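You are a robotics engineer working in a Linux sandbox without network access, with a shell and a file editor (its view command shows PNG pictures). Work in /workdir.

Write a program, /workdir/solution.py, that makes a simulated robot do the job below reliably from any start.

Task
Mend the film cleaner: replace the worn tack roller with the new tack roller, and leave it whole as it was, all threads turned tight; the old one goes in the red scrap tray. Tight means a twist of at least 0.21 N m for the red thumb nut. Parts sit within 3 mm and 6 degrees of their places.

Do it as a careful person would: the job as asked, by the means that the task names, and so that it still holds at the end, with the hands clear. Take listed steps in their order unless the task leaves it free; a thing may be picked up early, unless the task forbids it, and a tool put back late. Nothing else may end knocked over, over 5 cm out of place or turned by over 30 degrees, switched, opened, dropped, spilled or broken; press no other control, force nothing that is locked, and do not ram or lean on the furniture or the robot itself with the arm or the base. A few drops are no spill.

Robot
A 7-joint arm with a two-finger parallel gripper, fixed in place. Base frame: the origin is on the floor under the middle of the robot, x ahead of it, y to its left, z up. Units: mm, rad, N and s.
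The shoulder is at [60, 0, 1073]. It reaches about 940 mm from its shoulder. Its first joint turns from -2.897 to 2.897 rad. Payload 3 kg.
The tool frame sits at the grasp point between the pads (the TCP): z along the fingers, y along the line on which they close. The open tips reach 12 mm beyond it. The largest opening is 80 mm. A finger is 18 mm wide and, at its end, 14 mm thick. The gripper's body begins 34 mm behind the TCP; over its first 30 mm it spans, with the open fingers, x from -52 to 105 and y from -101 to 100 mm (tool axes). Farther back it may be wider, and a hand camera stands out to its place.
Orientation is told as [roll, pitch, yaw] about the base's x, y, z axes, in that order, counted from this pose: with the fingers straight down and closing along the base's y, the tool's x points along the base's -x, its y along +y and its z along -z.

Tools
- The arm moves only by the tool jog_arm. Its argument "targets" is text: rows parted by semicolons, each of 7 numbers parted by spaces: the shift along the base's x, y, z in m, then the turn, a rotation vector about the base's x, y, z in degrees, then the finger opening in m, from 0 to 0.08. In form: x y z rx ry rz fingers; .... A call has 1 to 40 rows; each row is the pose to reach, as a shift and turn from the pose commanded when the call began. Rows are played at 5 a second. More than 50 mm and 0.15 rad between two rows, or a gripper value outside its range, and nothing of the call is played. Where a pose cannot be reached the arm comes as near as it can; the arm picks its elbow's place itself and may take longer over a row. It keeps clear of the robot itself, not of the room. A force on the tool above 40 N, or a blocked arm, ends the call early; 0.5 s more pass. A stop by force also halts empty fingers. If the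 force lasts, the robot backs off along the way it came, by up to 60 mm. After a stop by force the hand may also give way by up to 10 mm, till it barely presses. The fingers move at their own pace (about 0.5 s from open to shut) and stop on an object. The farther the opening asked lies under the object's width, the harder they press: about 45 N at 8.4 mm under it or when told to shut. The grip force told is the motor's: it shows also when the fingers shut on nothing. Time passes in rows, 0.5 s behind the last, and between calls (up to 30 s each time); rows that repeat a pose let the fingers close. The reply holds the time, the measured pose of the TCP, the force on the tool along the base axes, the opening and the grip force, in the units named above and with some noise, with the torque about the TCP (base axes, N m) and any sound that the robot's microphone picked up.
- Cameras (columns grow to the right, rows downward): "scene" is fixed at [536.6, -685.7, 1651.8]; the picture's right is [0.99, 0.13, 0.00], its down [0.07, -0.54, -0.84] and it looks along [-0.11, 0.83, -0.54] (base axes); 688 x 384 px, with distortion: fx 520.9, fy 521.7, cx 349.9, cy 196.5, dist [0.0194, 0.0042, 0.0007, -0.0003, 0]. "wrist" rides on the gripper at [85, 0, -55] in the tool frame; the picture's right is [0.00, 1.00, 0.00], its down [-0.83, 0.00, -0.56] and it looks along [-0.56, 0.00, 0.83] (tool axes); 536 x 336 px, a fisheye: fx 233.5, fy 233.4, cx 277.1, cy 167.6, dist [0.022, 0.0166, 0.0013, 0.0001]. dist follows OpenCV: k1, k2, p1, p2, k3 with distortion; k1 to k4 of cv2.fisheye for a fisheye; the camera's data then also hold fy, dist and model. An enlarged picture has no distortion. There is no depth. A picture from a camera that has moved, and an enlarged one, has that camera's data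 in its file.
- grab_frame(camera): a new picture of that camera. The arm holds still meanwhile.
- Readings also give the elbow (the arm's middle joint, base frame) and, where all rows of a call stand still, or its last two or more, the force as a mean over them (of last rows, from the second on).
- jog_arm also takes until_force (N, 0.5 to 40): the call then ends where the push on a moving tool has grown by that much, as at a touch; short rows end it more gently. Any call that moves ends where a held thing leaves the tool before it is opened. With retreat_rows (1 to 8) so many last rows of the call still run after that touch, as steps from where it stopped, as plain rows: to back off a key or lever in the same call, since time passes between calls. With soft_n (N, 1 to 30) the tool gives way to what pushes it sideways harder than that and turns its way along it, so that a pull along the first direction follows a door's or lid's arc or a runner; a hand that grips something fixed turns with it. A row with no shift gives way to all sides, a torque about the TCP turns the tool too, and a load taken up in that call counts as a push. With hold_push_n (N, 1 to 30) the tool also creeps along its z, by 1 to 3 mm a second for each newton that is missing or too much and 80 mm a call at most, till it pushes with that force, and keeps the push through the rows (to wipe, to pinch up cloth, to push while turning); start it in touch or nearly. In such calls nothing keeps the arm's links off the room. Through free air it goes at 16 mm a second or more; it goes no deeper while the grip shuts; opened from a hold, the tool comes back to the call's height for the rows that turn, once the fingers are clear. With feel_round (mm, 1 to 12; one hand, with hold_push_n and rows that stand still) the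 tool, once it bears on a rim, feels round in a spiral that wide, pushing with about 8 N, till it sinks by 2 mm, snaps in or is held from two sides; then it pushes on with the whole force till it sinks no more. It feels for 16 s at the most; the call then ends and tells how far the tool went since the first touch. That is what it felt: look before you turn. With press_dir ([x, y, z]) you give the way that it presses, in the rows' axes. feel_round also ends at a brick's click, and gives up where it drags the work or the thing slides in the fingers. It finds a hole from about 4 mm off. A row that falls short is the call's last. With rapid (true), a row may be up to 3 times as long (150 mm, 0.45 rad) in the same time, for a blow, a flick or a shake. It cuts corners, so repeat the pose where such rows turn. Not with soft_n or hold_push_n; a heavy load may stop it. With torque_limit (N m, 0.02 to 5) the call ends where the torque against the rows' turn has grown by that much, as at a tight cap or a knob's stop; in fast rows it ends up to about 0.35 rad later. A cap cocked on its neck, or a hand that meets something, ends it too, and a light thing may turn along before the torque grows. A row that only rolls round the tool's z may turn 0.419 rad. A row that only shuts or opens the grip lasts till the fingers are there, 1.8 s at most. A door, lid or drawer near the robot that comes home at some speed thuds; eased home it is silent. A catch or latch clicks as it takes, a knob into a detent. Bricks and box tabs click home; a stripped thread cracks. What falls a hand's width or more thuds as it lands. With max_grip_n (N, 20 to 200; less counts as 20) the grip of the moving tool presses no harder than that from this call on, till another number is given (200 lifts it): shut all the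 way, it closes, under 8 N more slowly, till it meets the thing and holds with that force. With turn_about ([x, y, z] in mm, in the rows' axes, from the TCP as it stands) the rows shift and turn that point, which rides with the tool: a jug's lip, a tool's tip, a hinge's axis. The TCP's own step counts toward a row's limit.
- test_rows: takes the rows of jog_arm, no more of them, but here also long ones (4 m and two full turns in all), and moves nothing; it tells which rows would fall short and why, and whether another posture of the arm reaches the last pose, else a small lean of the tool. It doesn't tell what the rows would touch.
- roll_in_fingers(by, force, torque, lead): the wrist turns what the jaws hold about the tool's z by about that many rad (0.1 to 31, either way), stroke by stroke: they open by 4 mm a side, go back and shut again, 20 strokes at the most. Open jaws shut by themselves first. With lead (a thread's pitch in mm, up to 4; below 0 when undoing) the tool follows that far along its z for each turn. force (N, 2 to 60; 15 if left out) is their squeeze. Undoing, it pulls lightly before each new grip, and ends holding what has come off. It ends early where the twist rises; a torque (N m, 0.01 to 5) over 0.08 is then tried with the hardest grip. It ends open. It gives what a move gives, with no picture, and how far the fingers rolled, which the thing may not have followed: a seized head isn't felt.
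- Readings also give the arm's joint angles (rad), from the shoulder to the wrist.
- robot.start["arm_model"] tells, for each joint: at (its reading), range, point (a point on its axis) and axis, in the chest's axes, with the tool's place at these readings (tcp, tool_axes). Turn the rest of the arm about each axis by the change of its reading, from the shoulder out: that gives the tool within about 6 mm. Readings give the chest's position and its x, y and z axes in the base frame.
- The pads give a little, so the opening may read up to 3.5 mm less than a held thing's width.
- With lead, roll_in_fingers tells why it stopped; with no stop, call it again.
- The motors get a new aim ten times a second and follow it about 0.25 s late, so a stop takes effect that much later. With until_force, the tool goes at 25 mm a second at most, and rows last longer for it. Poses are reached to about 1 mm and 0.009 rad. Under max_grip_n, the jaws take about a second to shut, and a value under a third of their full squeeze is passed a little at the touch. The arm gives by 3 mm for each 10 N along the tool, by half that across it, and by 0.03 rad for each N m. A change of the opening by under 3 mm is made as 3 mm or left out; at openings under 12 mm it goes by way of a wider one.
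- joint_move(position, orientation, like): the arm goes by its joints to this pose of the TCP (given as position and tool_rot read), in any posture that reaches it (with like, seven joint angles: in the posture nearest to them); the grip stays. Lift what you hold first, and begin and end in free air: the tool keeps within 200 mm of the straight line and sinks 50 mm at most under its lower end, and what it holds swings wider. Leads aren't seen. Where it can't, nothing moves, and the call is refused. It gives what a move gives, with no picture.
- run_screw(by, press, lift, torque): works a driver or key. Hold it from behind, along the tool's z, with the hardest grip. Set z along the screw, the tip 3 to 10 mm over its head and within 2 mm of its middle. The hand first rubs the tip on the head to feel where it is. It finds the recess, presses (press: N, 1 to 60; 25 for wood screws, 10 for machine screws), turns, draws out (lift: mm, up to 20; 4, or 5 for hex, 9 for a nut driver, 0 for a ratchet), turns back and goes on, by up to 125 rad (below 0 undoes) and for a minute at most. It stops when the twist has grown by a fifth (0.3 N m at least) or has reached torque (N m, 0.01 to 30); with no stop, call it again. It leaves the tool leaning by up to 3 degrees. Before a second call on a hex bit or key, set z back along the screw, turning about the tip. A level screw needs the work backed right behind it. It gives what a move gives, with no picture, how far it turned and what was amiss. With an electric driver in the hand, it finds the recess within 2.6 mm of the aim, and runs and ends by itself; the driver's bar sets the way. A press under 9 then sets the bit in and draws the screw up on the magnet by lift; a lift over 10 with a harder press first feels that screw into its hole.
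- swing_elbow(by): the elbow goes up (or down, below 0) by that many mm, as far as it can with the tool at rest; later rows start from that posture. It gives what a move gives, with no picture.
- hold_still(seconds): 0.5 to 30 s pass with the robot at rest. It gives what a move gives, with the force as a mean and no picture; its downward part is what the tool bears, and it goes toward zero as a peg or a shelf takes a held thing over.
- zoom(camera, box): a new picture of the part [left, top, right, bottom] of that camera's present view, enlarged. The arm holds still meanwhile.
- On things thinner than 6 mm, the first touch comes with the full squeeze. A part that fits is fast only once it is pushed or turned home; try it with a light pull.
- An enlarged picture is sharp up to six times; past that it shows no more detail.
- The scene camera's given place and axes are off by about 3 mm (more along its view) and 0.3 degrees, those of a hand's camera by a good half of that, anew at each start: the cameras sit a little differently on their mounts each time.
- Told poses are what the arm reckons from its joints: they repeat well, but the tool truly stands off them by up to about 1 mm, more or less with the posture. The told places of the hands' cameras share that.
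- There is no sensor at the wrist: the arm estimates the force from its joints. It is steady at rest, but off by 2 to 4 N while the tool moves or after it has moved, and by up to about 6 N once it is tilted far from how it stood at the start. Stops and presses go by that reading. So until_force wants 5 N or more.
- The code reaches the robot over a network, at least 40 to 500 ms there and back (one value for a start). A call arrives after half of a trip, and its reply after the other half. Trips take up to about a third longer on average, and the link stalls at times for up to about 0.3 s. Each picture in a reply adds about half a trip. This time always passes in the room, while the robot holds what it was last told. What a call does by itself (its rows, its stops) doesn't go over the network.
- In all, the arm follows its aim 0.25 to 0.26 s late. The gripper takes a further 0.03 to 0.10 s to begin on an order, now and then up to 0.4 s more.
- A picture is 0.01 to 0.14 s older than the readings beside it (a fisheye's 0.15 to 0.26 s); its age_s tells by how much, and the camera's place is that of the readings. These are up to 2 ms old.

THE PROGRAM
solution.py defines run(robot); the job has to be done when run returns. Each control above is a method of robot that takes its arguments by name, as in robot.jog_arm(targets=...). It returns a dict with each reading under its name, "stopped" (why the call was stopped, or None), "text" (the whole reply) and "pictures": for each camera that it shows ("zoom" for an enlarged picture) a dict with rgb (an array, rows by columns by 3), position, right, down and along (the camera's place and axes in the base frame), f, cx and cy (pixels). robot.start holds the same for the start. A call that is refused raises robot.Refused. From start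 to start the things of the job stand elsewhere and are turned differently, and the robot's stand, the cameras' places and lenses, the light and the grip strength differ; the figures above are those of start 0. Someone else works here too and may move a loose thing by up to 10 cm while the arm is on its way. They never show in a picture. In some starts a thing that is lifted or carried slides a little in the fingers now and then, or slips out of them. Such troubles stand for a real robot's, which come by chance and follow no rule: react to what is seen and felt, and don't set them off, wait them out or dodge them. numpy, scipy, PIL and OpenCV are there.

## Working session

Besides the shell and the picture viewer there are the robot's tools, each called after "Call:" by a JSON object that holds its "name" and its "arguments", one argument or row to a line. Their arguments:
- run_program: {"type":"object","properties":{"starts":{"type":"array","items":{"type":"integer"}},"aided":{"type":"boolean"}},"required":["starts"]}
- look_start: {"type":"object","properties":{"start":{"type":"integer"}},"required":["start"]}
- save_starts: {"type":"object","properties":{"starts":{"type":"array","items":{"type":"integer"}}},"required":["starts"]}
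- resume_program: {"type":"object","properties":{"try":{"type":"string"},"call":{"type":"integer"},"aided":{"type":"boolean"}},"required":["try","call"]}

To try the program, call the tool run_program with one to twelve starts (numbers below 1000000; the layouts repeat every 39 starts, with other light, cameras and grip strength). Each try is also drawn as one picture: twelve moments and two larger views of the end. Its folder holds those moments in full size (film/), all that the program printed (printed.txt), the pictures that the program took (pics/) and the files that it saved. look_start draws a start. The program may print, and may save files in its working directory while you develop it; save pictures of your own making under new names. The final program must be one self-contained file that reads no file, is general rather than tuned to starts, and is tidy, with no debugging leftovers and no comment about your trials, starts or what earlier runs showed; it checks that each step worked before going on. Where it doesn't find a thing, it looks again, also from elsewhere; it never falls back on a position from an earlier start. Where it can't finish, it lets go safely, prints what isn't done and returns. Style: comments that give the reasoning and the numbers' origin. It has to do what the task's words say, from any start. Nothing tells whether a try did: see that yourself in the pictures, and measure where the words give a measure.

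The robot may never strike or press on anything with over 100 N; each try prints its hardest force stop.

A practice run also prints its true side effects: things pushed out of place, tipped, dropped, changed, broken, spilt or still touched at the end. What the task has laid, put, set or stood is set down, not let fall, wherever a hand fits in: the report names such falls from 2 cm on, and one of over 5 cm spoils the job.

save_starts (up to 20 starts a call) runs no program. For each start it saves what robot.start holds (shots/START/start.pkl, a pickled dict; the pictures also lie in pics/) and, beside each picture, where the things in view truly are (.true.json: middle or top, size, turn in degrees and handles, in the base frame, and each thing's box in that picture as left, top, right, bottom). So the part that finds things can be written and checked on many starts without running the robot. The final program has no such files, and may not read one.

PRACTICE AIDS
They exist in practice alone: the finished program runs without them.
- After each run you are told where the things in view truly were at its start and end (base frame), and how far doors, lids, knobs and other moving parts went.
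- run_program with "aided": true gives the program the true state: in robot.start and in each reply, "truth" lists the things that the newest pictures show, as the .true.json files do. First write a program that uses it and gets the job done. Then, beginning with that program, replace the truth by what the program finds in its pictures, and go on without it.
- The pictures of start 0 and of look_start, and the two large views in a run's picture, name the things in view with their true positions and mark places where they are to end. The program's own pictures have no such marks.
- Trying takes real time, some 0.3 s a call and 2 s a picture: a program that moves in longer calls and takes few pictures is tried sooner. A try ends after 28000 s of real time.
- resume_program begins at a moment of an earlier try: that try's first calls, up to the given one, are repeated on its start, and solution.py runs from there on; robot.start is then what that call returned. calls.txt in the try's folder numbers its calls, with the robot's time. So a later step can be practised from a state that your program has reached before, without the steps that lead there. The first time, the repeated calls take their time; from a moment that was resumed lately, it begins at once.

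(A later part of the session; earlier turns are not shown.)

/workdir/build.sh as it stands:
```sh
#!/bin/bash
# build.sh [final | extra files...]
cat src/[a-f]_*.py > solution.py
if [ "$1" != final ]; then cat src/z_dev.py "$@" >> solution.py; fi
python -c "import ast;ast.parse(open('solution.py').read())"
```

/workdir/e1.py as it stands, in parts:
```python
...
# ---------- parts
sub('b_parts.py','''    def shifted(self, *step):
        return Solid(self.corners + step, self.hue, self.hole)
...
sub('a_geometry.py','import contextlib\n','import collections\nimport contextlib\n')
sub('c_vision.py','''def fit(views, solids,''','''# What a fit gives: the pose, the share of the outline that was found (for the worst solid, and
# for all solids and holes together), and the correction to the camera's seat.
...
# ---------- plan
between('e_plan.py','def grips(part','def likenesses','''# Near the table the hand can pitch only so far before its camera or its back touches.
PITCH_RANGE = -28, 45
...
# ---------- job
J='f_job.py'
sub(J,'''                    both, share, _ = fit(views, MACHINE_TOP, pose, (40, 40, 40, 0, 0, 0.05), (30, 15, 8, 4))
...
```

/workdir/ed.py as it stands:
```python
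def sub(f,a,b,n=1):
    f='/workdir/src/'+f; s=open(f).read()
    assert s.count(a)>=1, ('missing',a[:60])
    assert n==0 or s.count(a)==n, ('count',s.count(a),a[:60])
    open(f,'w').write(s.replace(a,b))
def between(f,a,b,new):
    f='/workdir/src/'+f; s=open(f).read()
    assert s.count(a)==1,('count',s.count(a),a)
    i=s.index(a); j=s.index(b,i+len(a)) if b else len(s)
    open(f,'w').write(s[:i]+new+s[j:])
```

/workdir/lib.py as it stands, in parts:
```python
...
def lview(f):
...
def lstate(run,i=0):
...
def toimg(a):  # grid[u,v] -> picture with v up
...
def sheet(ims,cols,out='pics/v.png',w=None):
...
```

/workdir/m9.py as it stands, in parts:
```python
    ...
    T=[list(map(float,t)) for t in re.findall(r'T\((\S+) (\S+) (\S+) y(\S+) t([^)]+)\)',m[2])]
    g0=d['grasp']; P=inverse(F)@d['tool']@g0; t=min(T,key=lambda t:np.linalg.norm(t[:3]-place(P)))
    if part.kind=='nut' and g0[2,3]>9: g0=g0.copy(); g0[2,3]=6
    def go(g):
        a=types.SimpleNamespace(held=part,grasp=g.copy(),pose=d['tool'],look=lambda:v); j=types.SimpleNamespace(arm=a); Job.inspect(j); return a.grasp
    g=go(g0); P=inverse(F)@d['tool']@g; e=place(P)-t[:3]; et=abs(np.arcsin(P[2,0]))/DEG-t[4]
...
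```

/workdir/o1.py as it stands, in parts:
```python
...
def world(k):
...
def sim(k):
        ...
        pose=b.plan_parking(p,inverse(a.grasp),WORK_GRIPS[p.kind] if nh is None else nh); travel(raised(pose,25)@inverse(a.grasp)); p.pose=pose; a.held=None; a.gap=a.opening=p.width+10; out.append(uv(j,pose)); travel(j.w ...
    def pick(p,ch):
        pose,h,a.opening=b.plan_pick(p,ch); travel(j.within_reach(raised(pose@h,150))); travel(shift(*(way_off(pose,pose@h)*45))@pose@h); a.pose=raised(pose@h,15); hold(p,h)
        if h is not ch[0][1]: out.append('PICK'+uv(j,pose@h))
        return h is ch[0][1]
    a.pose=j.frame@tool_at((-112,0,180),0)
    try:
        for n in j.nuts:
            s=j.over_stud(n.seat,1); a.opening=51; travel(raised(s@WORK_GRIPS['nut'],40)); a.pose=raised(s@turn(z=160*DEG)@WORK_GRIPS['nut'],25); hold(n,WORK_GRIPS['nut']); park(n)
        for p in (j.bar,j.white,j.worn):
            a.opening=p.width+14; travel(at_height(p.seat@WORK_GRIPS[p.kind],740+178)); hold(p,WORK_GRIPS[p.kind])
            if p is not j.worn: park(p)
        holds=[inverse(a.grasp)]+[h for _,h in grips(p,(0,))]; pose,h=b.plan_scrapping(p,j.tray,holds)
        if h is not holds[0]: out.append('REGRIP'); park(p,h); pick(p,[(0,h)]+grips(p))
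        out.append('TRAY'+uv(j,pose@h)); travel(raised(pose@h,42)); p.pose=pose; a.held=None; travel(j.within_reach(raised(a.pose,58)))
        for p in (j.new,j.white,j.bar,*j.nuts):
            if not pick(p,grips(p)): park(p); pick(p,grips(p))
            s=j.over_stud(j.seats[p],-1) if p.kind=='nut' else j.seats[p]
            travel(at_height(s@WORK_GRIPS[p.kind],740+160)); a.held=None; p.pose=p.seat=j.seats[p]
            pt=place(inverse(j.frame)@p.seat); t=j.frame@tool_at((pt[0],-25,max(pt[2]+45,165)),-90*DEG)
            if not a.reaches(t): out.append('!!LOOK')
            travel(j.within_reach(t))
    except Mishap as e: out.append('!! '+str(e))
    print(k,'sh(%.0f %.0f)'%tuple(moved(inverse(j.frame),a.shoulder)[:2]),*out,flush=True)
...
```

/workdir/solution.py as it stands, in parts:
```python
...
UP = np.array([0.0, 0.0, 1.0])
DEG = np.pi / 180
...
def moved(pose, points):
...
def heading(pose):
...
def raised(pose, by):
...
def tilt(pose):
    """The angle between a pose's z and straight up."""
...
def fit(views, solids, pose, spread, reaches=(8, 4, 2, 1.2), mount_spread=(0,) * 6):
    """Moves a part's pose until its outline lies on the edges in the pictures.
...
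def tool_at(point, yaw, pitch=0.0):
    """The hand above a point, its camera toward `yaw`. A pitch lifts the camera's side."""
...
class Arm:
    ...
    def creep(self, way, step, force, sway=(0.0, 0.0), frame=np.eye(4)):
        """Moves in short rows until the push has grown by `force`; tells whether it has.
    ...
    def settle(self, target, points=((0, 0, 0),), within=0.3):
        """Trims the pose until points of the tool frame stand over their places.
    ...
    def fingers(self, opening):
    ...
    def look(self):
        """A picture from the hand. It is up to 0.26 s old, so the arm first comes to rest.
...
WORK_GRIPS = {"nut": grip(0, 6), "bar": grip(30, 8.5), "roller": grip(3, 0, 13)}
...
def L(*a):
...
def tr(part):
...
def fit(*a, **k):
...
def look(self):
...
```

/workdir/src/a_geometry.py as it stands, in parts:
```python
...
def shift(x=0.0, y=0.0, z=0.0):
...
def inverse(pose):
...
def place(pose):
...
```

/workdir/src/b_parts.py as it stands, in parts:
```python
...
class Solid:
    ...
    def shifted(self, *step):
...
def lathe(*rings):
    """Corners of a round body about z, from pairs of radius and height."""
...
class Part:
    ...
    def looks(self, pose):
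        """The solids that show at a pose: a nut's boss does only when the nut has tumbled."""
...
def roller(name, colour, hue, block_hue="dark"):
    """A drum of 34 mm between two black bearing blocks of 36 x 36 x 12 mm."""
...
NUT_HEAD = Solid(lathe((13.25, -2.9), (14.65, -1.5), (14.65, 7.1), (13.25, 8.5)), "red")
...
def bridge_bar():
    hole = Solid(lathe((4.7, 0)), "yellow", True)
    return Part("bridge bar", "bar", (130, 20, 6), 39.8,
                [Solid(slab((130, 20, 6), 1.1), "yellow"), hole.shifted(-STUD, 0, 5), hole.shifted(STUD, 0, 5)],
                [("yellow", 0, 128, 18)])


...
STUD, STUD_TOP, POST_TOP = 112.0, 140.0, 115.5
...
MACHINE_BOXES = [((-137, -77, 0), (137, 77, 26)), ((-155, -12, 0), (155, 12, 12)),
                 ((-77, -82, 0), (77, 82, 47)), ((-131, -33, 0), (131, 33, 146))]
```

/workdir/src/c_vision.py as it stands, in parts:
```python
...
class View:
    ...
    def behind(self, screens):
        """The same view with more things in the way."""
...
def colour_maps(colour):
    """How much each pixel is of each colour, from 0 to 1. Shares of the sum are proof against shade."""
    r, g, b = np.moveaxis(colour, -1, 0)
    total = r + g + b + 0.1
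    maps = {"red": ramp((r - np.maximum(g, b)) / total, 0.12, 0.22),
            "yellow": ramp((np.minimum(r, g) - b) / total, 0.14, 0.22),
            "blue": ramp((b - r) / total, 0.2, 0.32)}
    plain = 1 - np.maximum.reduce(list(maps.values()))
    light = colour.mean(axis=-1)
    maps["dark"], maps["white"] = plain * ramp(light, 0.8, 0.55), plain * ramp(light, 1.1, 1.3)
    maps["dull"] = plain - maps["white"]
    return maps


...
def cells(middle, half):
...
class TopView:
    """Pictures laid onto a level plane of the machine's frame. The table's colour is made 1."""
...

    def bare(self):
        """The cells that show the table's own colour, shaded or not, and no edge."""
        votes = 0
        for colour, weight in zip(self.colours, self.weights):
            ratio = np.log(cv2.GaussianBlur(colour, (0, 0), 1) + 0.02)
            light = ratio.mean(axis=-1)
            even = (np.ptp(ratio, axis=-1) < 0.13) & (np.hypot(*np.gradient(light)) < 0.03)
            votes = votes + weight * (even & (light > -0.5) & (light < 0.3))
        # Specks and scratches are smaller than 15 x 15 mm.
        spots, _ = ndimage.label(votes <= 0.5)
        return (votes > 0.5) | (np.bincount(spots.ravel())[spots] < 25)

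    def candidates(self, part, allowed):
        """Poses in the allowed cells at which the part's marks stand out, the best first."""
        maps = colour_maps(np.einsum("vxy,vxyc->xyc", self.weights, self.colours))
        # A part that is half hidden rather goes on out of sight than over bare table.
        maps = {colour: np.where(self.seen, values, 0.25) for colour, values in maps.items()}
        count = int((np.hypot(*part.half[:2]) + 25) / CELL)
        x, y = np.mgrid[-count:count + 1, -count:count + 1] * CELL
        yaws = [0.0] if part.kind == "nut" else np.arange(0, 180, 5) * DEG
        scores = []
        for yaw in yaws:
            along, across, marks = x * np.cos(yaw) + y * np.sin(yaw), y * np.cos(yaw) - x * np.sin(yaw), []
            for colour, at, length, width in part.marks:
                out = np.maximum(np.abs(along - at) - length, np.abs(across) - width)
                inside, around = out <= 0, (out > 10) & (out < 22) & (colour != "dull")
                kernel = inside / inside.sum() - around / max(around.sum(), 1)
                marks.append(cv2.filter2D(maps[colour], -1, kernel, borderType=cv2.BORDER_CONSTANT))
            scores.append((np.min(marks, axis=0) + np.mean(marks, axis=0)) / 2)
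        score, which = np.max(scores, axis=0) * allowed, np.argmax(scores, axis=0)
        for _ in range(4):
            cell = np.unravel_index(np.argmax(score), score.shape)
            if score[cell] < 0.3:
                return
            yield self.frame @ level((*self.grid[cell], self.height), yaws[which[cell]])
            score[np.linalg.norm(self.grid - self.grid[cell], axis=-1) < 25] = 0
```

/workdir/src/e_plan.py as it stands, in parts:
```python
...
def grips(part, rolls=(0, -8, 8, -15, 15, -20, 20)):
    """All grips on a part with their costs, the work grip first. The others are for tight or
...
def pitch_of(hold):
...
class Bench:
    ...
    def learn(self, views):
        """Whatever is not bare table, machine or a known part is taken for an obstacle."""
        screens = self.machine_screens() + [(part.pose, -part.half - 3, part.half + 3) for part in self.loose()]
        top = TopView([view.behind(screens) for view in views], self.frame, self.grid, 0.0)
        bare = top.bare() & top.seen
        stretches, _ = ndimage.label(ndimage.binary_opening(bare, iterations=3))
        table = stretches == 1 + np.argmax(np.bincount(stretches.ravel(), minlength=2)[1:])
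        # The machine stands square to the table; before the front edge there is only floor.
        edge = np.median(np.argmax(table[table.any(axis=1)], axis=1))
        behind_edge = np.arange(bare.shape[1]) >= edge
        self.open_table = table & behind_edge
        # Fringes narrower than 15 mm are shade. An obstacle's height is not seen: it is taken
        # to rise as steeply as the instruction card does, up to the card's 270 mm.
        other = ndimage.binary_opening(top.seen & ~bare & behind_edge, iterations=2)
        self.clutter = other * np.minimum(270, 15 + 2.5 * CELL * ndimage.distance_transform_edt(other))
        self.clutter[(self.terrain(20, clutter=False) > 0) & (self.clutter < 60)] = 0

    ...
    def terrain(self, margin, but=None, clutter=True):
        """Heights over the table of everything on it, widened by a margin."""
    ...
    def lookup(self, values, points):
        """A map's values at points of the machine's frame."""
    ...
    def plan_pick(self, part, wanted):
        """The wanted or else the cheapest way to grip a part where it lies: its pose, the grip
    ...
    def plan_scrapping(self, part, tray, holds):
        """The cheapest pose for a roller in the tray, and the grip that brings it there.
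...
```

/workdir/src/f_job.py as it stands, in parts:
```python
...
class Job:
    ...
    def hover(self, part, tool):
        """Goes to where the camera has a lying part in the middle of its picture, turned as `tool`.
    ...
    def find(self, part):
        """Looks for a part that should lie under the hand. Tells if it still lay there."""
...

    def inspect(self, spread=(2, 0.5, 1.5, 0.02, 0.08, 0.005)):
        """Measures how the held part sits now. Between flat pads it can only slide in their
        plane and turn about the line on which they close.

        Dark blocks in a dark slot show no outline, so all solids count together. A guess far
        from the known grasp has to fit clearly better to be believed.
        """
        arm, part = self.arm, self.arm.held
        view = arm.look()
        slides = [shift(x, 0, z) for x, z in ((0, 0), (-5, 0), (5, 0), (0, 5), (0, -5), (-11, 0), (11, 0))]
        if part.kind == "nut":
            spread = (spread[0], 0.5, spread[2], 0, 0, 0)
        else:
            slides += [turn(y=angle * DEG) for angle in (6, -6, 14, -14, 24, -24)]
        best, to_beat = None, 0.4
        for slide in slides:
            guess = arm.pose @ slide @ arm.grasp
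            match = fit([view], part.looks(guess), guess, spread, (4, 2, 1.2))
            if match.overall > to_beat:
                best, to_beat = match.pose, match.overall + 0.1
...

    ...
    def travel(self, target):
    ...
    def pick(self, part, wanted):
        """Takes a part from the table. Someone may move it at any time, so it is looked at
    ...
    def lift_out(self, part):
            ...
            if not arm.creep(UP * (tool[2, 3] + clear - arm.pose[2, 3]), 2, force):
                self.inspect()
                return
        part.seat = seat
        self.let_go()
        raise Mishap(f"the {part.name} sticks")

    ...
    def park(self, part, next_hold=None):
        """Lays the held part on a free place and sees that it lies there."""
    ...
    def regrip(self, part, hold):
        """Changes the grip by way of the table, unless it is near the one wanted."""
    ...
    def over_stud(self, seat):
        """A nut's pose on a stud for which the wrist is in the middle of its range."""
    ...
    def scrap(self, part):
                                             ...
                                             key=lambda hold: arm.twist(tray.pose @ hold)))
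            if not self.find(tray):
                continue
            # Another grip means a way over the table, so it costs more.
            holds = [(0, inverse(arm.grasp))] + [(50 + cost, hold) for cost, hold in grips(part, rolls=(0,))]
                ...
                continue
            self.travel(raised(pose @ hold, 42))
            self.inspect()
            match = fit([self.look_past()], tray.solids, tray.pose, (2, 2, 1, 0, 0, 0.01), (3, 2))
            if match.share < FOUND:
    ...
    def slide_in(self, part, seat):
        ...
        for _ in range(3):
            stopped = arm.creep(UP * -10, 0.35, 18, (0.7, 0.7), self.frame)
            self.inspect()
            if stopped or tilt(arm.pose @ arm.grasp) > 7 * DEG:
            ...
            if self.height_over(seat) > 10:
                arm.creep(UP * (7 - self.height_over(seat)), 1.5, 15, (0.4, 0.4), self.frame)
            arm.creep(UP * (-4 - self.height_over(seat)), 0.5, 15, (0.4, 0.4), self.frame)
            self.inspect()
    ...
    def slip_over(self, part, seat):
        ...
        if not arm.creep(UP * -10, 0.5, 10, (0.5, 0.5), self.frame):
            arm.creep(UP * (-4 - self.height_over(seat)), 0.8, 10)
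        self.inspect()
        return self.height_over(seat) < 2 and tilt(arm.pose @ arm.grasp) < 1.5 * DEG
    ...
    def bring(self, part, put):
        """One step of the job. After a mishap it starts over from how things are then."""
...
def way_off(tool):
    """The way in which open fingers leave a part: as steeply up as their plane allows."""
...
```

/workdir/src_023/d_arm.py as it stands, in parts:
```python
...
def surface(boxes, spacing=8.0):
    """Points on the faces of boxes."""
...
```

View /workdir/pics/v.png

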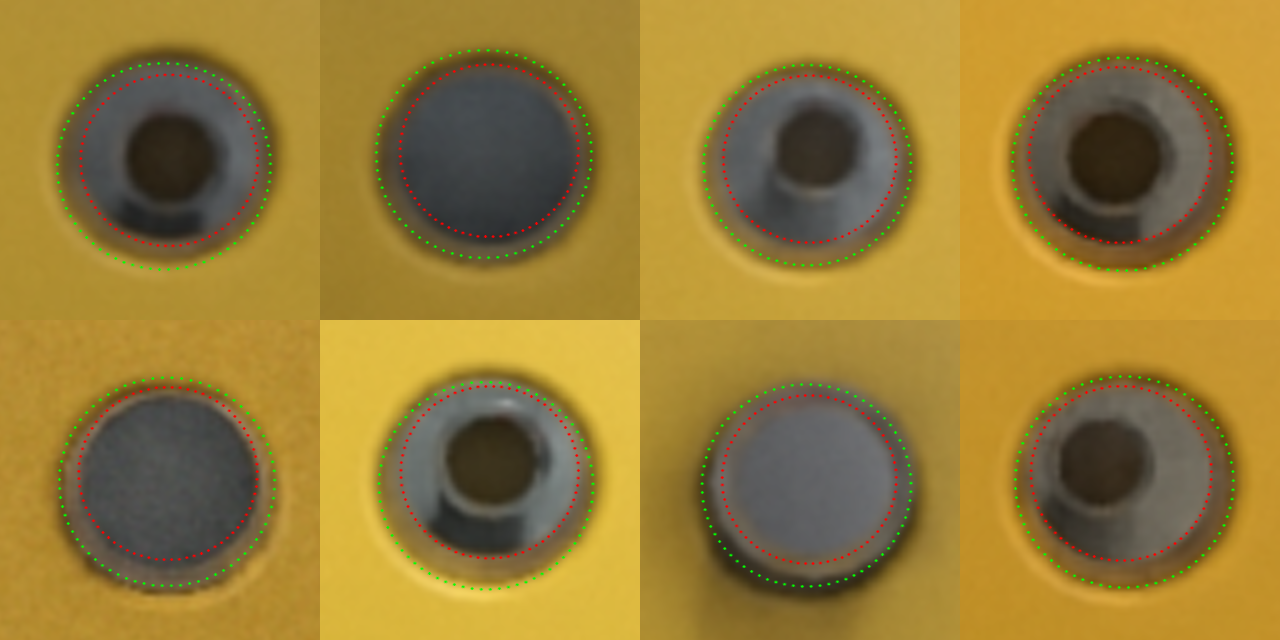

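```bash
cd /workdir && python - <<'E'
from ed import *
sub('b_parts.py','lathe((4.7, 0))','lathe((5.1, 6))')
sub('b_parts.py','hole.shifted(-STUD, 0, 5), hole.shifted(STUD, 0, 5)','hole.shifted(-STUD, 0, 0), hole.shifted(STUD, 0, 0)')
J='f_job.py'
sub(J,'def inspect(self, spread=(2, 0.5, 1.5, 0.02, 0.08, 0.005)):','def inspect(self, spread=(2, 0.5, 1.5, 0.02, 0.08, 0.005), sunk=False):')
sub(J,'''        Dark blocks in a dark slot show no outline, so all solids count together. A guess far
        from the known grasp has to fit clearly better to be believed.
''','''        A guess far from the known grasp has to fit clearly better to be believed. Of a part
        that is `sunk` into the machine, blocks and holes are hidden or in shade.
''')
sub(J,'match = fit([view], part.looks(guess), guess, spread, (4, 2, 1.2))','match = fit([view], part.solids[:1] if sunk else part.looks(guess), guess, spread, (4, 2, 1.2))')
sub(J,'''(0.7, 0.7), self.frame)
            self.inspect()''','''(0.7, 0.7), self.frame)
            self.inspect(sunk=True)''')
sub(J,'''(0.4, 0.4), self.frame)
            self.inspect()''','''(0.4, 0.4), self.frame)
            self.inspect(sunk=True)''')
sub(J,'''0.8, 10)
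        self.inspect()''','''0.8, 10)
        self.inspect(sunk=True)''')
sub(J,'''            self.travel(raised(pose @ hold, 42))
            self.inspect()
''','''            self.travel(raised(pose @ hold, 42))
''')
sub(J,'''            if not self.find(tray):
                continue
''','''            self.inspect()
            if not self.find(tray):
                continue
''')
E
sed -i 's/Job.inspect(j)/Job.inspect(j,sunk=bool(abs(P0[1,3])<5 and abs(P0[0,3])<20 and P0[2,3]<130))/; s/; t=min(T,key/; P0=P; t=min(T,key/' m9.py && python m9.py 0 runs/023_start{0,22,47,27}
cat > x1.py <<'E'

def _exp(j):
    arm, nut = j.arm, j.nuts[0]
    def t(msg): arm.look(); L('EXP', msg, tr(nut))
    def tip(p0, p1, h):
        # grip the nut as it lies, pitch, let go h above the table
        j.hover(nut, j.frame @ tool_at((0, 0, 0), 0)); j.find(nut)
        c = moved(nut.pose, NUT_HEAD.middle); lean = tilt(nut.pose)
        yaw = heading(j.frame) if lean < .3 or lean > 2.8 else np.arctan2(*nut.pose[1::-1, 2]) 
        c[2] = j.frame[2, 3] + max(c[2] - j.frame[2, 3] + 5, 16.5)
        tool = tool_at(c, yaw, p0 * DEG); arm.opening = 52
        j.travel(raised(tool, 40)); arm.settle(raised(tool, 40)); arm.creep(UP * -40, 2, 10); arm.fingers(0)
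        L('gap', arm.gap)
        arm.go(raised(tool, 30), raised(tool_at(c, yaw, p1 * DEG), 30), raised(tool_at(c, yaw, p1 * DEG), h + 2)); arm.fingers(45); arm.creep(UP * 45, 5, 20); t('tipped')
    for h in _H:
        for _ in range(6):
            tip(45, -28, h)
            j.hover(nut, arm.pose); j.find(nut)
            if tilt(nut.pose) > _WANT: break
        j.bring(nut, lambda p: (j.regrip(p, WORK_GRIPS['nut']), j.park(p)))
_H = (3, 20); _WANT = 2.5
Job.steps = lambda j: [('exp', j.nuts[1], None)]
_b2 = Job.bring
Job.bring = lambda j, p, put: _exp(j) if put is None else _b2(j, p, put)
E
./res.sh runs/023_start0 85 2 x1.py && tail -3 solution.py
```

```text
runs/023_start0 138 worn tack roller err [-13.9  -0.4   1.6] 0.5 prior err [ 0.3 -0.3  0.9]
runs/023_start47 142 white adhesive roll err [ 2.1  0.1 -3.4] 1.6 prior err [ 1.3  0.1 -1.2]
runs/023_start47 193 new tack roller err [ 2.4 -0.  -0.3] 1.0 prior err [ 2.6 -0.  -0.5]
{'nut': [22, np.int64(0), 0, 0], 'bridge bar': [14, np.int64(0), 0, 0], 'white adhesive roll': [23, np.int64(1), 0, 0], 'worn tack roller': [17, np.int64(1), 0, 0], 'new tack roller': [24, np.int64(1), 0, 0]}
Job.steps = lambda j: [('exp', j.nuts[1], None)]
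_b2 = Job.bring
Job.bring = lambda j, p, put: _exp(j) if put is None else _b2(j, p, put)
```

Call:
{"name": "resume_program", "arguments": {
  "try": "runs/023_start0",
  "call": 85,
  "aided": true
}}

```text
start 0: the program ran to its end; ended at 582 s after 14 calls; force stops 1, the hardest at 40 N; side effects: fc nut is still touched; picture: runs/024_start0/film.png
truly, at the start (base frame, mm): new tack roller middle [142.0, 724.0, 758.0], turned -160.0 degrees; white adhesive roll middle [470.0, 491.0, 837.0], turned -45.0 degrees; yellow bridge bar middle [470.0, 491.0, 862.0], turned -45.0 degrees; red thumb nut middle [391.0, 571.0, 877.0], turned -45.0 degrees; red thumb nut middle [549.0, 412.0, 877.0], turned -45.0 degrees; worn tack roller middle [470.0, 491.0, 801.0], turned -45.0 degrees; red scrap tray top [697.0, 308.0, 744.0], turned -45.0 degrees
truly, at the end (base frame, mm): new tack roller middle [142.0, 724.0, 758.0], turned -160.0 degrees; white adhesive roll middle [470.0, 491.0, 837.0], turned -45.0 degrees; yellow bridge bar middle [470.0, 491.0, 862.0], turned -45.0 degrees; red thumb nut middle [388.0, 409.0, 1063.0], turned -116.0 degrees; red thumb nut middle [439.0, 310.0, 749.0], turned -9.0 degrees; worn tack roller middle [470.0, 491.0, 801.0], turned -45.0 degrees; red scrap tray top [697.0, 308.0, 744.0], turned -45.0 degrees; leaflet middle [685.0, 622.0, 873.0], turned -37.0 degrees
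Stopped: the arm met something on its way. Not done: exp.
```

```bash
cd /workdir && cut -c1-220 runs/024_start0/log.txt; tail -8 runs/024_start0/calls.txt | cut -c1-200
```

```text
  539.0 #85 route 5 175 (-239.9 -59.2 175.0|r0.0 p-20.0 y-0.0)
  547.5 #88 spot left thumb nut True (-240.2 -58.6 8.4|r0.0 p0.0 y43.8) (1.0, 1.0) n 3 ['T(-240 -60 9 y17 t0)', 'T(106 -150 9 y36 t0)']
  547.5 #89 > swing_elbow {'by': 100}  ['out of reach, approached as far as the arm can: row 1'] [0.1, 1.8, -0.4] 39.5  z 914.7 j3,7 [0.45, -0.712] t: 549.5 549.5
  549.5 #89 route 3 56 (-240.2 -58.6 56.5|r0.0 p-45.0 y-0.0)
  555.6 #93 settle (-240.2 -58.5 56.3|r0.1 p-45.0 y-0.3) want (-240.2 -58.6 56.5|r0.0 p-45.0 y-0.0) j3 0.267
  562.0 #95 gap 28.3
  562.0 #96 > jog_arm {} stopped in row 19: the force on the tool passed its limit at [] [-0.8, -0.7, 0.0] 28.3  z 769.3 j3,7 [0.784, -1.075]  566.7
  566.7 #96 get_clear
  574.4 #98 > swing_elbow {'by': 100}  ['out of reach, approached as far as the arm can: row 1'] [0.7, 1.4, -1.4] 28.3  z 939.2 j3,7 [0.576, -1.475] t: 576.2 576.2
  576.2 #98 route 3 200 (0.0 -120.0 330.0|r0.0 p-15.0 y-90.0)
  582.2 #99 end; real 30 cpu 1
92 554.5 s jog_arm
93 555.6 s jog_arm
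94 560.3 s jog_arm
95 562.0 s jog_arm
96 566.7 s jog_arm
97 574.4 s jog_arm
98 576.2 s swing_elbow
99 582.2 s jog_arm
```

View /workdir/runs/024_start0/film.png

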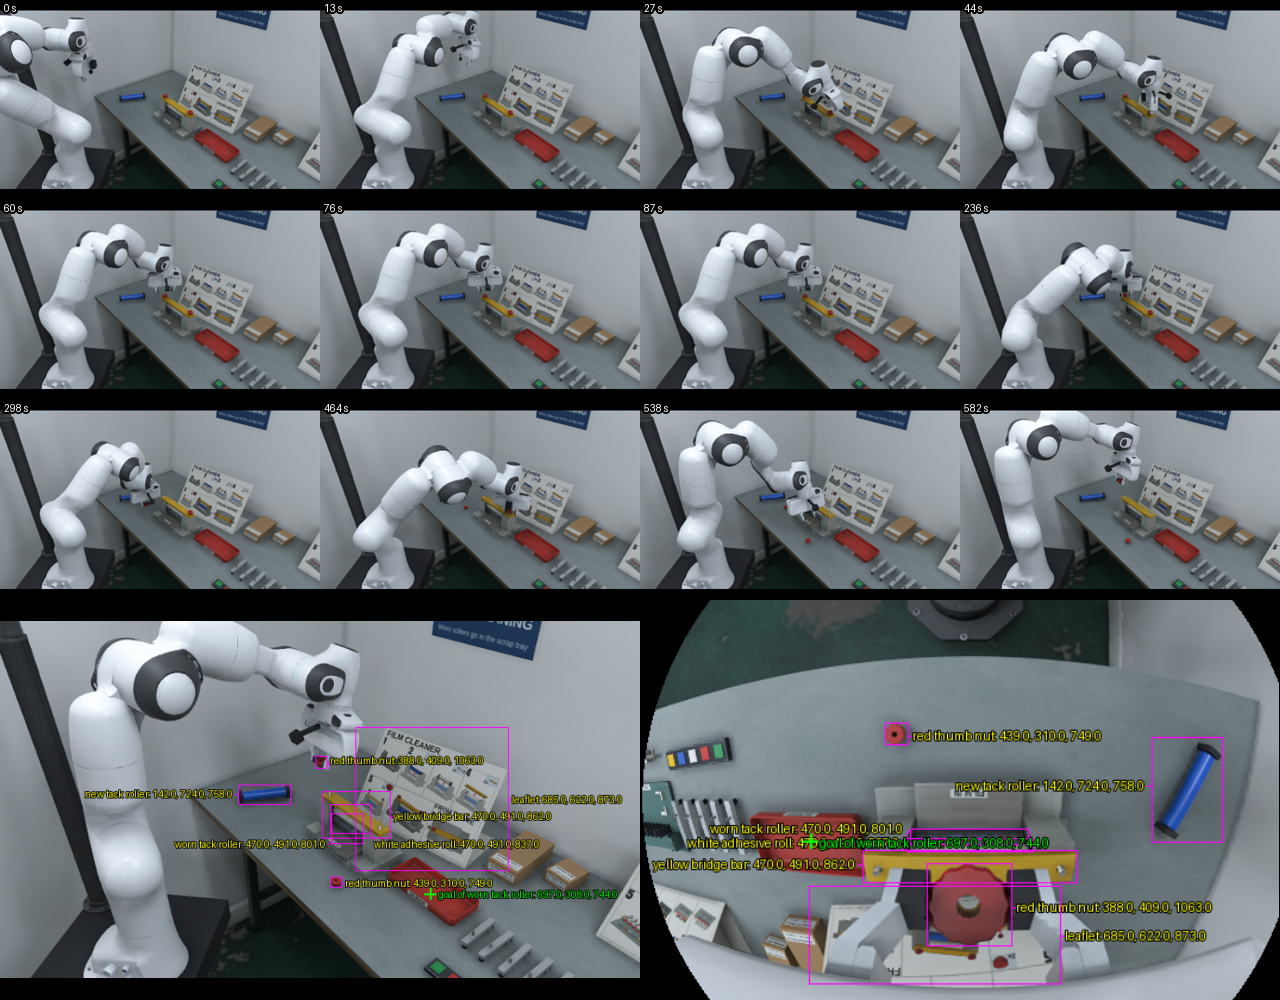

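```bash
cd /workdir && sed -i 's/arm, nut = j.arm, j.nuts\[0\]/arm, nut = j.arm, j.nuts[1]/' x1.py && ./res.sh runs/023_start0 85 2 x1.py
```

```text
(no output)
```

Call:
{"name": "resume_program", "arguments": {
  "try": "runs/023_start0",
  "call": 85,
  "aided": true
}}

```text
start 0: the program ran to its end; ended at 886 s after 178 calls; force stops 0; side effects: none; picture: runs/025_start0/film.png
truly, at the start (base frame, mm): new tack roller middle [142.0, 724.0, 758.0], turned -160.0 degrees; white adhesive roll middle [470.0, 491.0, 837.0], turned -45.0 degrees; yellow bridge bar middle [470.0, 491.0, 862.0], turned -45.0 degrees; red thumb nut middle [391.0, 571.0, 877.0], turned -45.0 degrees; red thumb nut middle [549.0, 412.0, 877.0], turned -45.0 degrees; worn tack roller middle [470.0, 491.0, 801.0], turned -45.0 degrees; red scrap tray top [697.0, 308.0, 744.0], turned -45.0 degrees
truly, at the end (base frame, mm): new tack roller middle [142.0, 724.0, 758.0], turned -160.0 degrees; white adhesive roll middle [470.0, 491.0, 837.0], turned -45.0 degrees; yellow bridge bar middle [470.0, 491.0, 862.0], turned -45.0 degrees; red thumb nut middle [258.0, 619.0, 749.0], turned -28.0 degrees; red thumb nut middle [438.0, 312.0, 749.0], turned 161.0 degrees; worn tack roller middle [470.0, 491.0, 801.0], turned -45.0 degrees; red scrap tray top [697.0, 308.0, 744.0], turned -45.0 degrees; leaflet middle [685.0, 622.0, 873.0], turned -37.0 degrees
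solution.py:1550: UserWarning: Gimbal lock detected. Setting third angle to zero since it is not possible to uniquely determine all angles.
  if after: L(name, *after(self, r, *a))
Done: exp.
```

```bash
cd /workdir && grep -v -E "route|swing|settle" runs/025_start0/log.txt | sed "s/'T(-240 -60 9 y17 t0)', //" | cut -c1-200
```

```text
  542.2 #88 spot right thumb nut True (106.3 -149.6 8.4|r0.0 p0.0 y47.5) (1.0, 1.0) n 3 ['T(106 -150 9 y36 t0)']
  548.4 #92 > jog_arm {'until_force': 10} stopped in row 17: FORCE [] [-0.4, 0.6, 2.2] 52.5  z 768.4 j3,7 [0.485, -0.393]  552.6
  554.3 #93 gap 27.6
  564.0 #98 EXP tipped ['T(69 -155 9 y103 t0)']
  572.0 #102 spot right thumb nut True (68.7 -154.2 8.3|r0.0 p0.0 y47.2) (1.0, 1.0) n 31 ['T(69 -155 9 y103 t0)']
  577.2 #105 spot right thumb nut True (69.1 -154.1 8.4|r0.0 p0.0 y43.0) (1.0, 1.0) n 3 ['T(69 -155 9 y103 t0)']
  580.4 #107 > jog_arm {'until_force': 10} stopped in row 17: FORCE [] [-1.1, 0.3, 3.5] 51.6  z 769.1 j3,7 [0.101, -0.438]  584.4
  586.1 #108 gap 27.8
  595.9 #113 EXP tipped ['T(54 -159 15 y87 t90)']
  602.4 #117 spot right thumb nut True (54.1 -158.9 14.3|r0.2 p90.0 y0.0) (0.94, 0.98) n 6 ['T(54 -159 15 y87 t90)']
  606.0 #120 spot right thumb nut True (54.1 -158.5 14.3|r1.3 p90.0 y0.0) (0.97, 0.99) n 5 ['T(54 -159 15 y87 t90)']
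  611.8 #124 > jog_arm {'until_force': 10} stopped in row 18: FORCE [] [-0.3, 1.4, 2.6] 51.7  z 768.8 j3,7 [0.176, -0.419]  616.0
  617.7 #125 gap 27.9
  627.7 #130 EXP tipped ['T(47 -159 9 y66 t180)']
  634.5 #134 spot right thumb nut True (46.8 -158.0 8.4|r0.0 p0.0 y-137.0) (1.0, 1.0) n 1 ['T(47 -159 9 y66 t180)']
  634.5 #134 ===== right thumb nut
  634.5 #134 pick right thumb nut (15.0 -679.8 -733.6|r0.0 p0.0 y45.0)
  634.5 #134  plan_pick (46.8 -158.0 16.4|r0.0 p-45.0 y43.0) 51.2
  640.0 #137  spot right thumb nut True (45.9 -158.5 8.3|r0.0 p0.0 y-132.8) (1.0, 1.0) n 1 ['T(47 -159 9 y66 t180)']
  640.0 #137  plan_pick (45.9 -158.5 16.3|r0.0 p-45.0 y47.2) 51.2
  652.0 #144  close_on right thumb nut 28.2 45.2 (46.6 -158.5 17.4|r-0.2 p-45.0 y49.4)
  654.0 #145 park right thumb nut (15.0 -679.8 -733.6|r0.0 p0.0 y45.0)
  661.1 #148  inspect (60.5 -164.5 41.9|r-179.6 p-72.8 y179.7) (0.95, 0.98) n 2 hold [-0.2  0.  -8.7] tool (68.9 -164.5 44.3|r-0.2 p27.8 y0.1) ['T(61 -164 42 y46 t107)']
  661.1 #148  set_down (60.0 -165.0 16.1|r-180.0 p-73.0 y-180.0)
  662.8 #150   > jog_arm {'until_force': 7} stopped in row 13: FORCE [] [-1.2, 0.4, -0.2] 28.2  z 758.7 j3,7 [0.89, -1.534]  666.1
  676.8 #156  spot right thumb nut True (86.0 -165.6 8.5|r0.0 p0.0 y44.5) (1.0, 1.0) n 31 ['T(86 -166 9 y158 t0)']
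  676.8 #156 pick right thumb nut (15.0 -679.8 -733.6|r0.0 p0.0 y45.0)
  676.8 #156  plan_pick (86.0 -165.6 14.5|r0.0 p0.0 y-45.5) 51.2
  684.8 #159  spot right thumb nut True (86.0 -165.9 8.3|r0.0 p0.0 y42.8) (1.0, 1.0) n 3 ['T(86 -166 9 y158 t0)']
  684.8 #159  plan_pick (86.0 -165.9 14.3|r0.0 p0.0 y-47.2) 51.2
  695.9 #165  close_on right thumb nut 28.9 45.7 (84.9 -165.7 14.6|r-0.3 p-0.1 y-44.6)
  697.9 #166 park right thumb nut
  702.2 #169  inspect (90.8 -164.9 33.4|r0.1 p-0.1 y-0.1) (0.87, 0.94) n 2 hold [-1.2  0.   5.2] tool (89.6 -164.9 38.6|r-0.2 p-0.2 y-0.1) ['T(90 -165 33 y202 t0)']
  702.2 #169  set_down (90.0 -165.0 8.5|r0.0 p0.0 y0.0)
  703.9 #171   > jog_arm {'until_force': 7} stopped in row 14: FORCE [] [-0.4, 0.7, -0.2] 28.9  z 754.2 j3,7 [0.305, -1.23]  707.3
  715.5 #176  spot right thumb nut True (89.4 -163.7 8.3|r0.0 p0.0 y44.0) (1.0, 1.0) n 3 ['T(89 -164 9 y203 t0)']
  718.8 #179 spot right thumb nut True (89.5 -163.5 8.3|r0.0 p0.0 y43.8) (1.0, 1.0) n 3 ['T(89 -164 9 y203 t0)']
  727.7 #186 > jog_arm {'until_force': 10} stopped in row 15: FORCE [] [-0.9, 2.5, 1.8] 51.7  z 769.2 j3,7 [0.309, -0.4]  731.5
  733.2 #187 gap 27.6
  742.8 #192 EXP tipped ['T(72 -145 14 y105 t90)']
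  749.5 #196 spot right thumb nut True (71.5 -144.5 14.1|r-16.2 p90.0 y0.0) (0.94, 0.98) n 33 ['T(72 -145 14 y105 t90)']
  755.1 #199 spot right thumb nut True (71.6 -144.7 13.8|r-15.8 p90.0 y0.0) (0.92, 0.97) n 5 ['T(72 -145 14 y105 t90)']
  771.0 #211 > jog_arm {'until_force': 10} stopped in row 18: FORCE [] [-0.2, 2.3, 1.3] 51.6  z 768.6 j3,7 [0.251, -0.449]  775.4
  777.1 #212 gap 27.9
  786.8 #217 EXP tipped ['T(60 -147 39 y63 t163)']
  794.0 #221 spot right thumb nut True (63.1 -147.7 8.2|r0.0 p0.0 y-140.5) (1.0, 1.0) n 1 ['T(60 -147 39 y63 t163)']
  794.0 #221 ===== right thumb nut
  794.0 #221 pick right thumb nut (15.0 -679.8 -733.6|r0.0 p0.0 y45.0)
  794.0 #221  plan_pick (63.1 -147.7 16.2|r0.0 p-45.0 y69.5) 51.2
  800.3 #224  spot right thumb nut True (63.0 -148.3 8.3|r0.0 p0.0 y-135.2) (1.0, 1.0) n 1 ['T(60 -147 39 y63 t163)']
  800.3 #224  plan_pick (63.0 -148.3 16.3|r0.0 p-45.0 y44.8) 51.2
  812.2 #230  close_on right thumb nut 28.2 44.7 (63.4 -148.3 16.1|r0.0 p-45.1 y46.2)
  814.1 #231 park right thumb nut (15.0 -679.8 -733.6|r0.0 p0.0 y45.0)
  823.3 #234  inspect (74.8 -149.9 41.3|r180.0 p-73.0 y179.9) (0.92, 0.96) n 2 hold [ 0.   0.  -7.2] tool (81.7 -149.9 43.4|r-0.0 p27.9 y-0.1) ['T(75 -150 41 y44 t107)']
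  823.3 #234  set_down (75.0 -150.0 16.1|r-180.0 p-73.1 y-180.0)
  824.8 #236   > jog_arm {'until_force': 7} stopped in row 13: FORCE [] [-0.7, -0.6, 0.3] 28.2  z 758.6 j3,7 [0.602, -2.133]  828.2
  837.7 #241  spot right thumb nut True (100.4 -156.9 8.4|r0.0 p0.0 y45.5) (1.0, 1.0) n 31 ['T(100 -158 9 y167 t0)']
  837.7 #241 pick right thumb nut (15.0 -679.8 -733.6|r0.0 p0.0 y45.0)
  837.7 #241  plan_pick (100.4 -156.9 14.4|r0.0 p0.0 y-44.5) 51.2
  845.3 #244  spot right thumb nut True (100.5 -157.3 8.4|r0.0 p0.0 y46.1) (1.0, 1.0) n 3 ['T(100 -158 9 y167 t0)']
  845.3 #244  plan_pick (100.5 -157.3 14.4|r0.0 p0.0 y-43.9) 51.2
  856.6 #250  close_on right thumb nut 29.1 44.8 (99.7 -157.4 13.6|r0.2 p0.1 y-39.4)
  858.5 #251 park right thumb nut
  864.5 #254  inspect (105.7 -150.7 34.2|r-0.2 p-0.3 y0.0) (0.89, 0.95) n 2 hold [-1.  -0.   4.2] tool (104.7 -150.7 38.4|r0.0 p-0.2 y0.0) ['T(105 -150 33 y206 t0)']
  864.5 #254  set_down (105.0 -150.0 8.5|r0.0 p0.0 y0.0)
  866.2 #256   > jog_arm {'until_force': 7} stopped in row 12: FORCE [] [-0.4, 0.0, 0.9] 29.1  z 753.2 j3,7 [0.405, -1.183]  869.4
  877.7 #261  spot right thumb nut True (104.4 -148.5 8.3|r0.0 p0.0 y43.7) (1.0, 1.0) n 3 ['T(104 -150 9 y206 t0)']
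  877.7 #261 get_clear
  886.1 #263 end; real 217 cpu 19
```

```bash
cd /workdir && python - <<'E'
from ed import *
sub('c_vision.py','''    maps["dull"] = plain - maps["white"]
''','')
between('c_vision.py','    def bare(self):','    def candidates','''    def bare(self):
        """How much each cell shows the table's own colour, shaded or not, and no edge."""
        votes = 0
        for colour, weight in zip(self.colours, self.weights):
            ratio = np.log(cv2.GaussianBlur(colour, (0, 0), 1) + 0.02)
            light = ratio.mean(axis=-1)
            even = (np.ptp(ratio, axis=-1) < 0.13) & (np.hypot(*np.gradient(light)) < 0.03)
            votes = votes + weight * (even & (light > -0.5) & (light < 0.3))
        return votes

''')
sub('c_vision.py','''        # A part that is half hidden''','''        maps["mottled"] = np.clip(1 - self.bare() - sum(maps[name] for name in ("red", "yellow", "blue", "white")), 0, 1)
        # A part that is half hidden''')
sub('c_vision.py','(out > 10) & (out < 22) & (colour != "dull")','(out > 10) & (out < 22)')
sub('c_vision.py','around / max(around.sum(), 1)','around / around.sum()')
sub('f_job.py','"dull"','"mottled"')
sub('e_plan.py','''        bare = top.bare() & top.seen
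''','''        # Specks and scratches are smaller than 15 x 15 mm.
        spots, _ = ndimage.label(top.bare() <= 0.5)
        bare = ((spots == 0) | (np.bincount(spots.ravel())[spots] < 25)) & top.seen
''')
E
cat > m11.py <<'E'
from lib import *
import types
run='runs/023_start27'; st=lstate(run,4); ims=[]
for f in ('v0167','v0170','v0173','v0176','v0222'):
    if not os.path.exists(f'{run}/{f}.pkl'): continue
    v,d=lview(f'{run}/{f}.pkl'); F=d['frame']; p=roller('','mottled','any')
    g=cells((200,-150),(281,281)); top=TopView([v.behind([(F,l,h) for l,h in MACHINE_BOXES])],F,g,18)
    print(f,[(place(inverse(F)@c)[:2].round().tolist(),round(heading(inverse(F)@c)/DEG)) for c in top.candidates(p,True)])
    col=np.einsum("vxy,vxyc->xyc", top.weights, top.colours); m=colour_maps(col)
    ims+= [toimg(np.clip(col*128,0,255).astype(np.uint8)), toimg((np.dstack([m['dark'],1-top.bare(),m['white']])*top.seen[...,None]*255).astype(np.uint8))]
sheet(ims[::2]+ims[1::2],len(ims)//2,w=300)
E
python m11.py
python - <<'E'
s=open('/workdir/o1.py').read()
s=s.replace("pose,h,a.opening=b.plan_pick(p,ch)","pose,h,a.opening=b.plan_pick(p,ch)").replace("way_off(pose,pose@h)","way_off(pose@h)").replace("ch[0][1]","ch_0").replace("def pick(p,ch):","def pick(p,ch):\n        ch_0=ch")
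s=s.replace("[inverse(a.grasp)]+[h for _,h in grips(p,(0,))]","[(0,inverse(a.grasp))]+[(50+c,h) for c,h in grips(p,(0,))]").replace("h is not holds[0]:","h is not holds[0][1]:").replace("pick(p,[(0,h)]+grips(p))","pick(p,h)").replace("pick(p,grips(p))","pick(p,WORK_GRIPS[p.kind])").replace("over_stud(n.seat,1)","over_stud(n.seat)").replace("over_stud(j.seats[p],-1)","over_stud(j.seats[p])")
open('/workdir/o1.py','w').write(s)
E
cat > o2.py <<'E'
from o1 import *
rng=np.random.default_rng(1)
for k in map(int,sys.argv[1:]):
    out=[]
    for t in range(7):
        j=world(k); a,b=j.arm,j.bench; p=j.worn; a.held=p; a.grasp=inverse(WORK_GRIPS['roller']); p.seat=None
        d=np.zeros(2)
        while t:
            d=rng.uniform(-100,100,2); q=shift(*d)@j.tray.pose; u=moved(inverse(j.frame)@q,surface([(-j.tray.half,j.tray.half)],20))
            if np.hypot(*d)<100 and b.lookup(b.terrain(0,j.tray),u).max()<13: j.tray.pose=q; break
        t0=time.time(); holds=[(0,inverse(a.grasp))]+[(50+c,h) for c,h in grips(p,(0,))]
        try:
            pose,h=b.plan_scrapping(p,j.tray,holds); r=inverse(j.tray.pose)@pose
            out.append('%s r%.0f z%.0f'%('-' if h is holds[0][1] else 'x%.0fp%.0f'%(h[0,3],pitch_of(h)/DEG),np.arcsin(r[2,1])/DEG,moved(r,surface([(-p.half,p.half)],300))[:,2].min()+11))
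        except Mishap: out.append('FAIL%.0f/%.1fs'%(np.linalg.norm((place(j.tray.pose)-a.shoulder)[:2]),time.time()-t0))
    print(k,'%.0f'%np.linalg.norm((place(world(k).tray.pose)-a.shoulder)[:2]),' | '.join(out),flush=True)
E
time python o2.py 0 22 27 37 31 2 5 7 9 36
```

```text
v0167 [([156.0, -416.0], 0), ([243.0, -272.0], 0), ([204.0, -185.0], 175), ([294.0, -272.0], 0)]
v0170 [([339.0, -89.0], 95), ([213.0, -185.0], 175), ([246.0, -173.0], 5), ([222.0, -272.0], 175)]
v0173 [([348.0, -89.0], 90), ([321.0, -125.0], 85), ([9.0, -275.0], 0), ([318.0, -98.0], 80)]
v0176 [([252.0, -269.0], 0), ([390.0, -275.0], 175), ([195.0, -272.0], 0), ([324.0, -272.0], 0)]
v0222 [([90.0, -416.0], 0), ([156.0, -416.0], 0), ([342.0, -83.0], 85), ([186.0, -416.0], 0)]
0 707 - r0 z0 | - r0 z0 | - r0 z0 | - r0 z0 | - r0 z0 | - r0 z0 | - r0 z0
22 534 x-50p13 r0 z0 | - r0 z0 | - r0 z0 | - r0 z0 | - r0 z0 | - r0 z0 | - r0 z0
27 748 x-50p13 r0 z0 | - r0 z0 | - r0 z0 | - r0 z0 | - r0 z0 | - r0 z0 | - r0 z0
37 738 x-50p0 r0 z0 | - r-12 z-0 | - r0 z0 | - r0 z0 | - r0 z0 | - r0 z0 | - r0 z0
31 857 - r24 z2 | - r0 z0 | x-50p13 r30 z8 | - r18 z1 | - r12 z-0 | FAIL923/3.3s | - r6 z0
2 789 - r0 z0 | - r0 z0 | - r0 z0 | - r18 z1 | x-25p13 r24 z2 | - r6 z0 | - r0 z0
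5 752 - r0 z0 | - r0 z0 | - r0 z0 | - r0 z0 | - r0 z0 | - r0 z0 | - r0 z0
7 771 - r0 z0 | - r0 z0 | - r0 z0 | - r0 z0 | - r0 z0 | - r0 z0 | - r12 z-0
9 725 - r0 z0 | - r0 z0 | - r0 z0 | - r0 z0 | - r0 z0 | - r0 z0 | - r0 z0
36 692 - r0 z0 | - r0 z0 | - r0 z0 | - r0 z0 | - r0 z0 | - r0 z0 | - r0 z0
real	0m40.310s
user	0m38.362s
sys	0m2.120s
```

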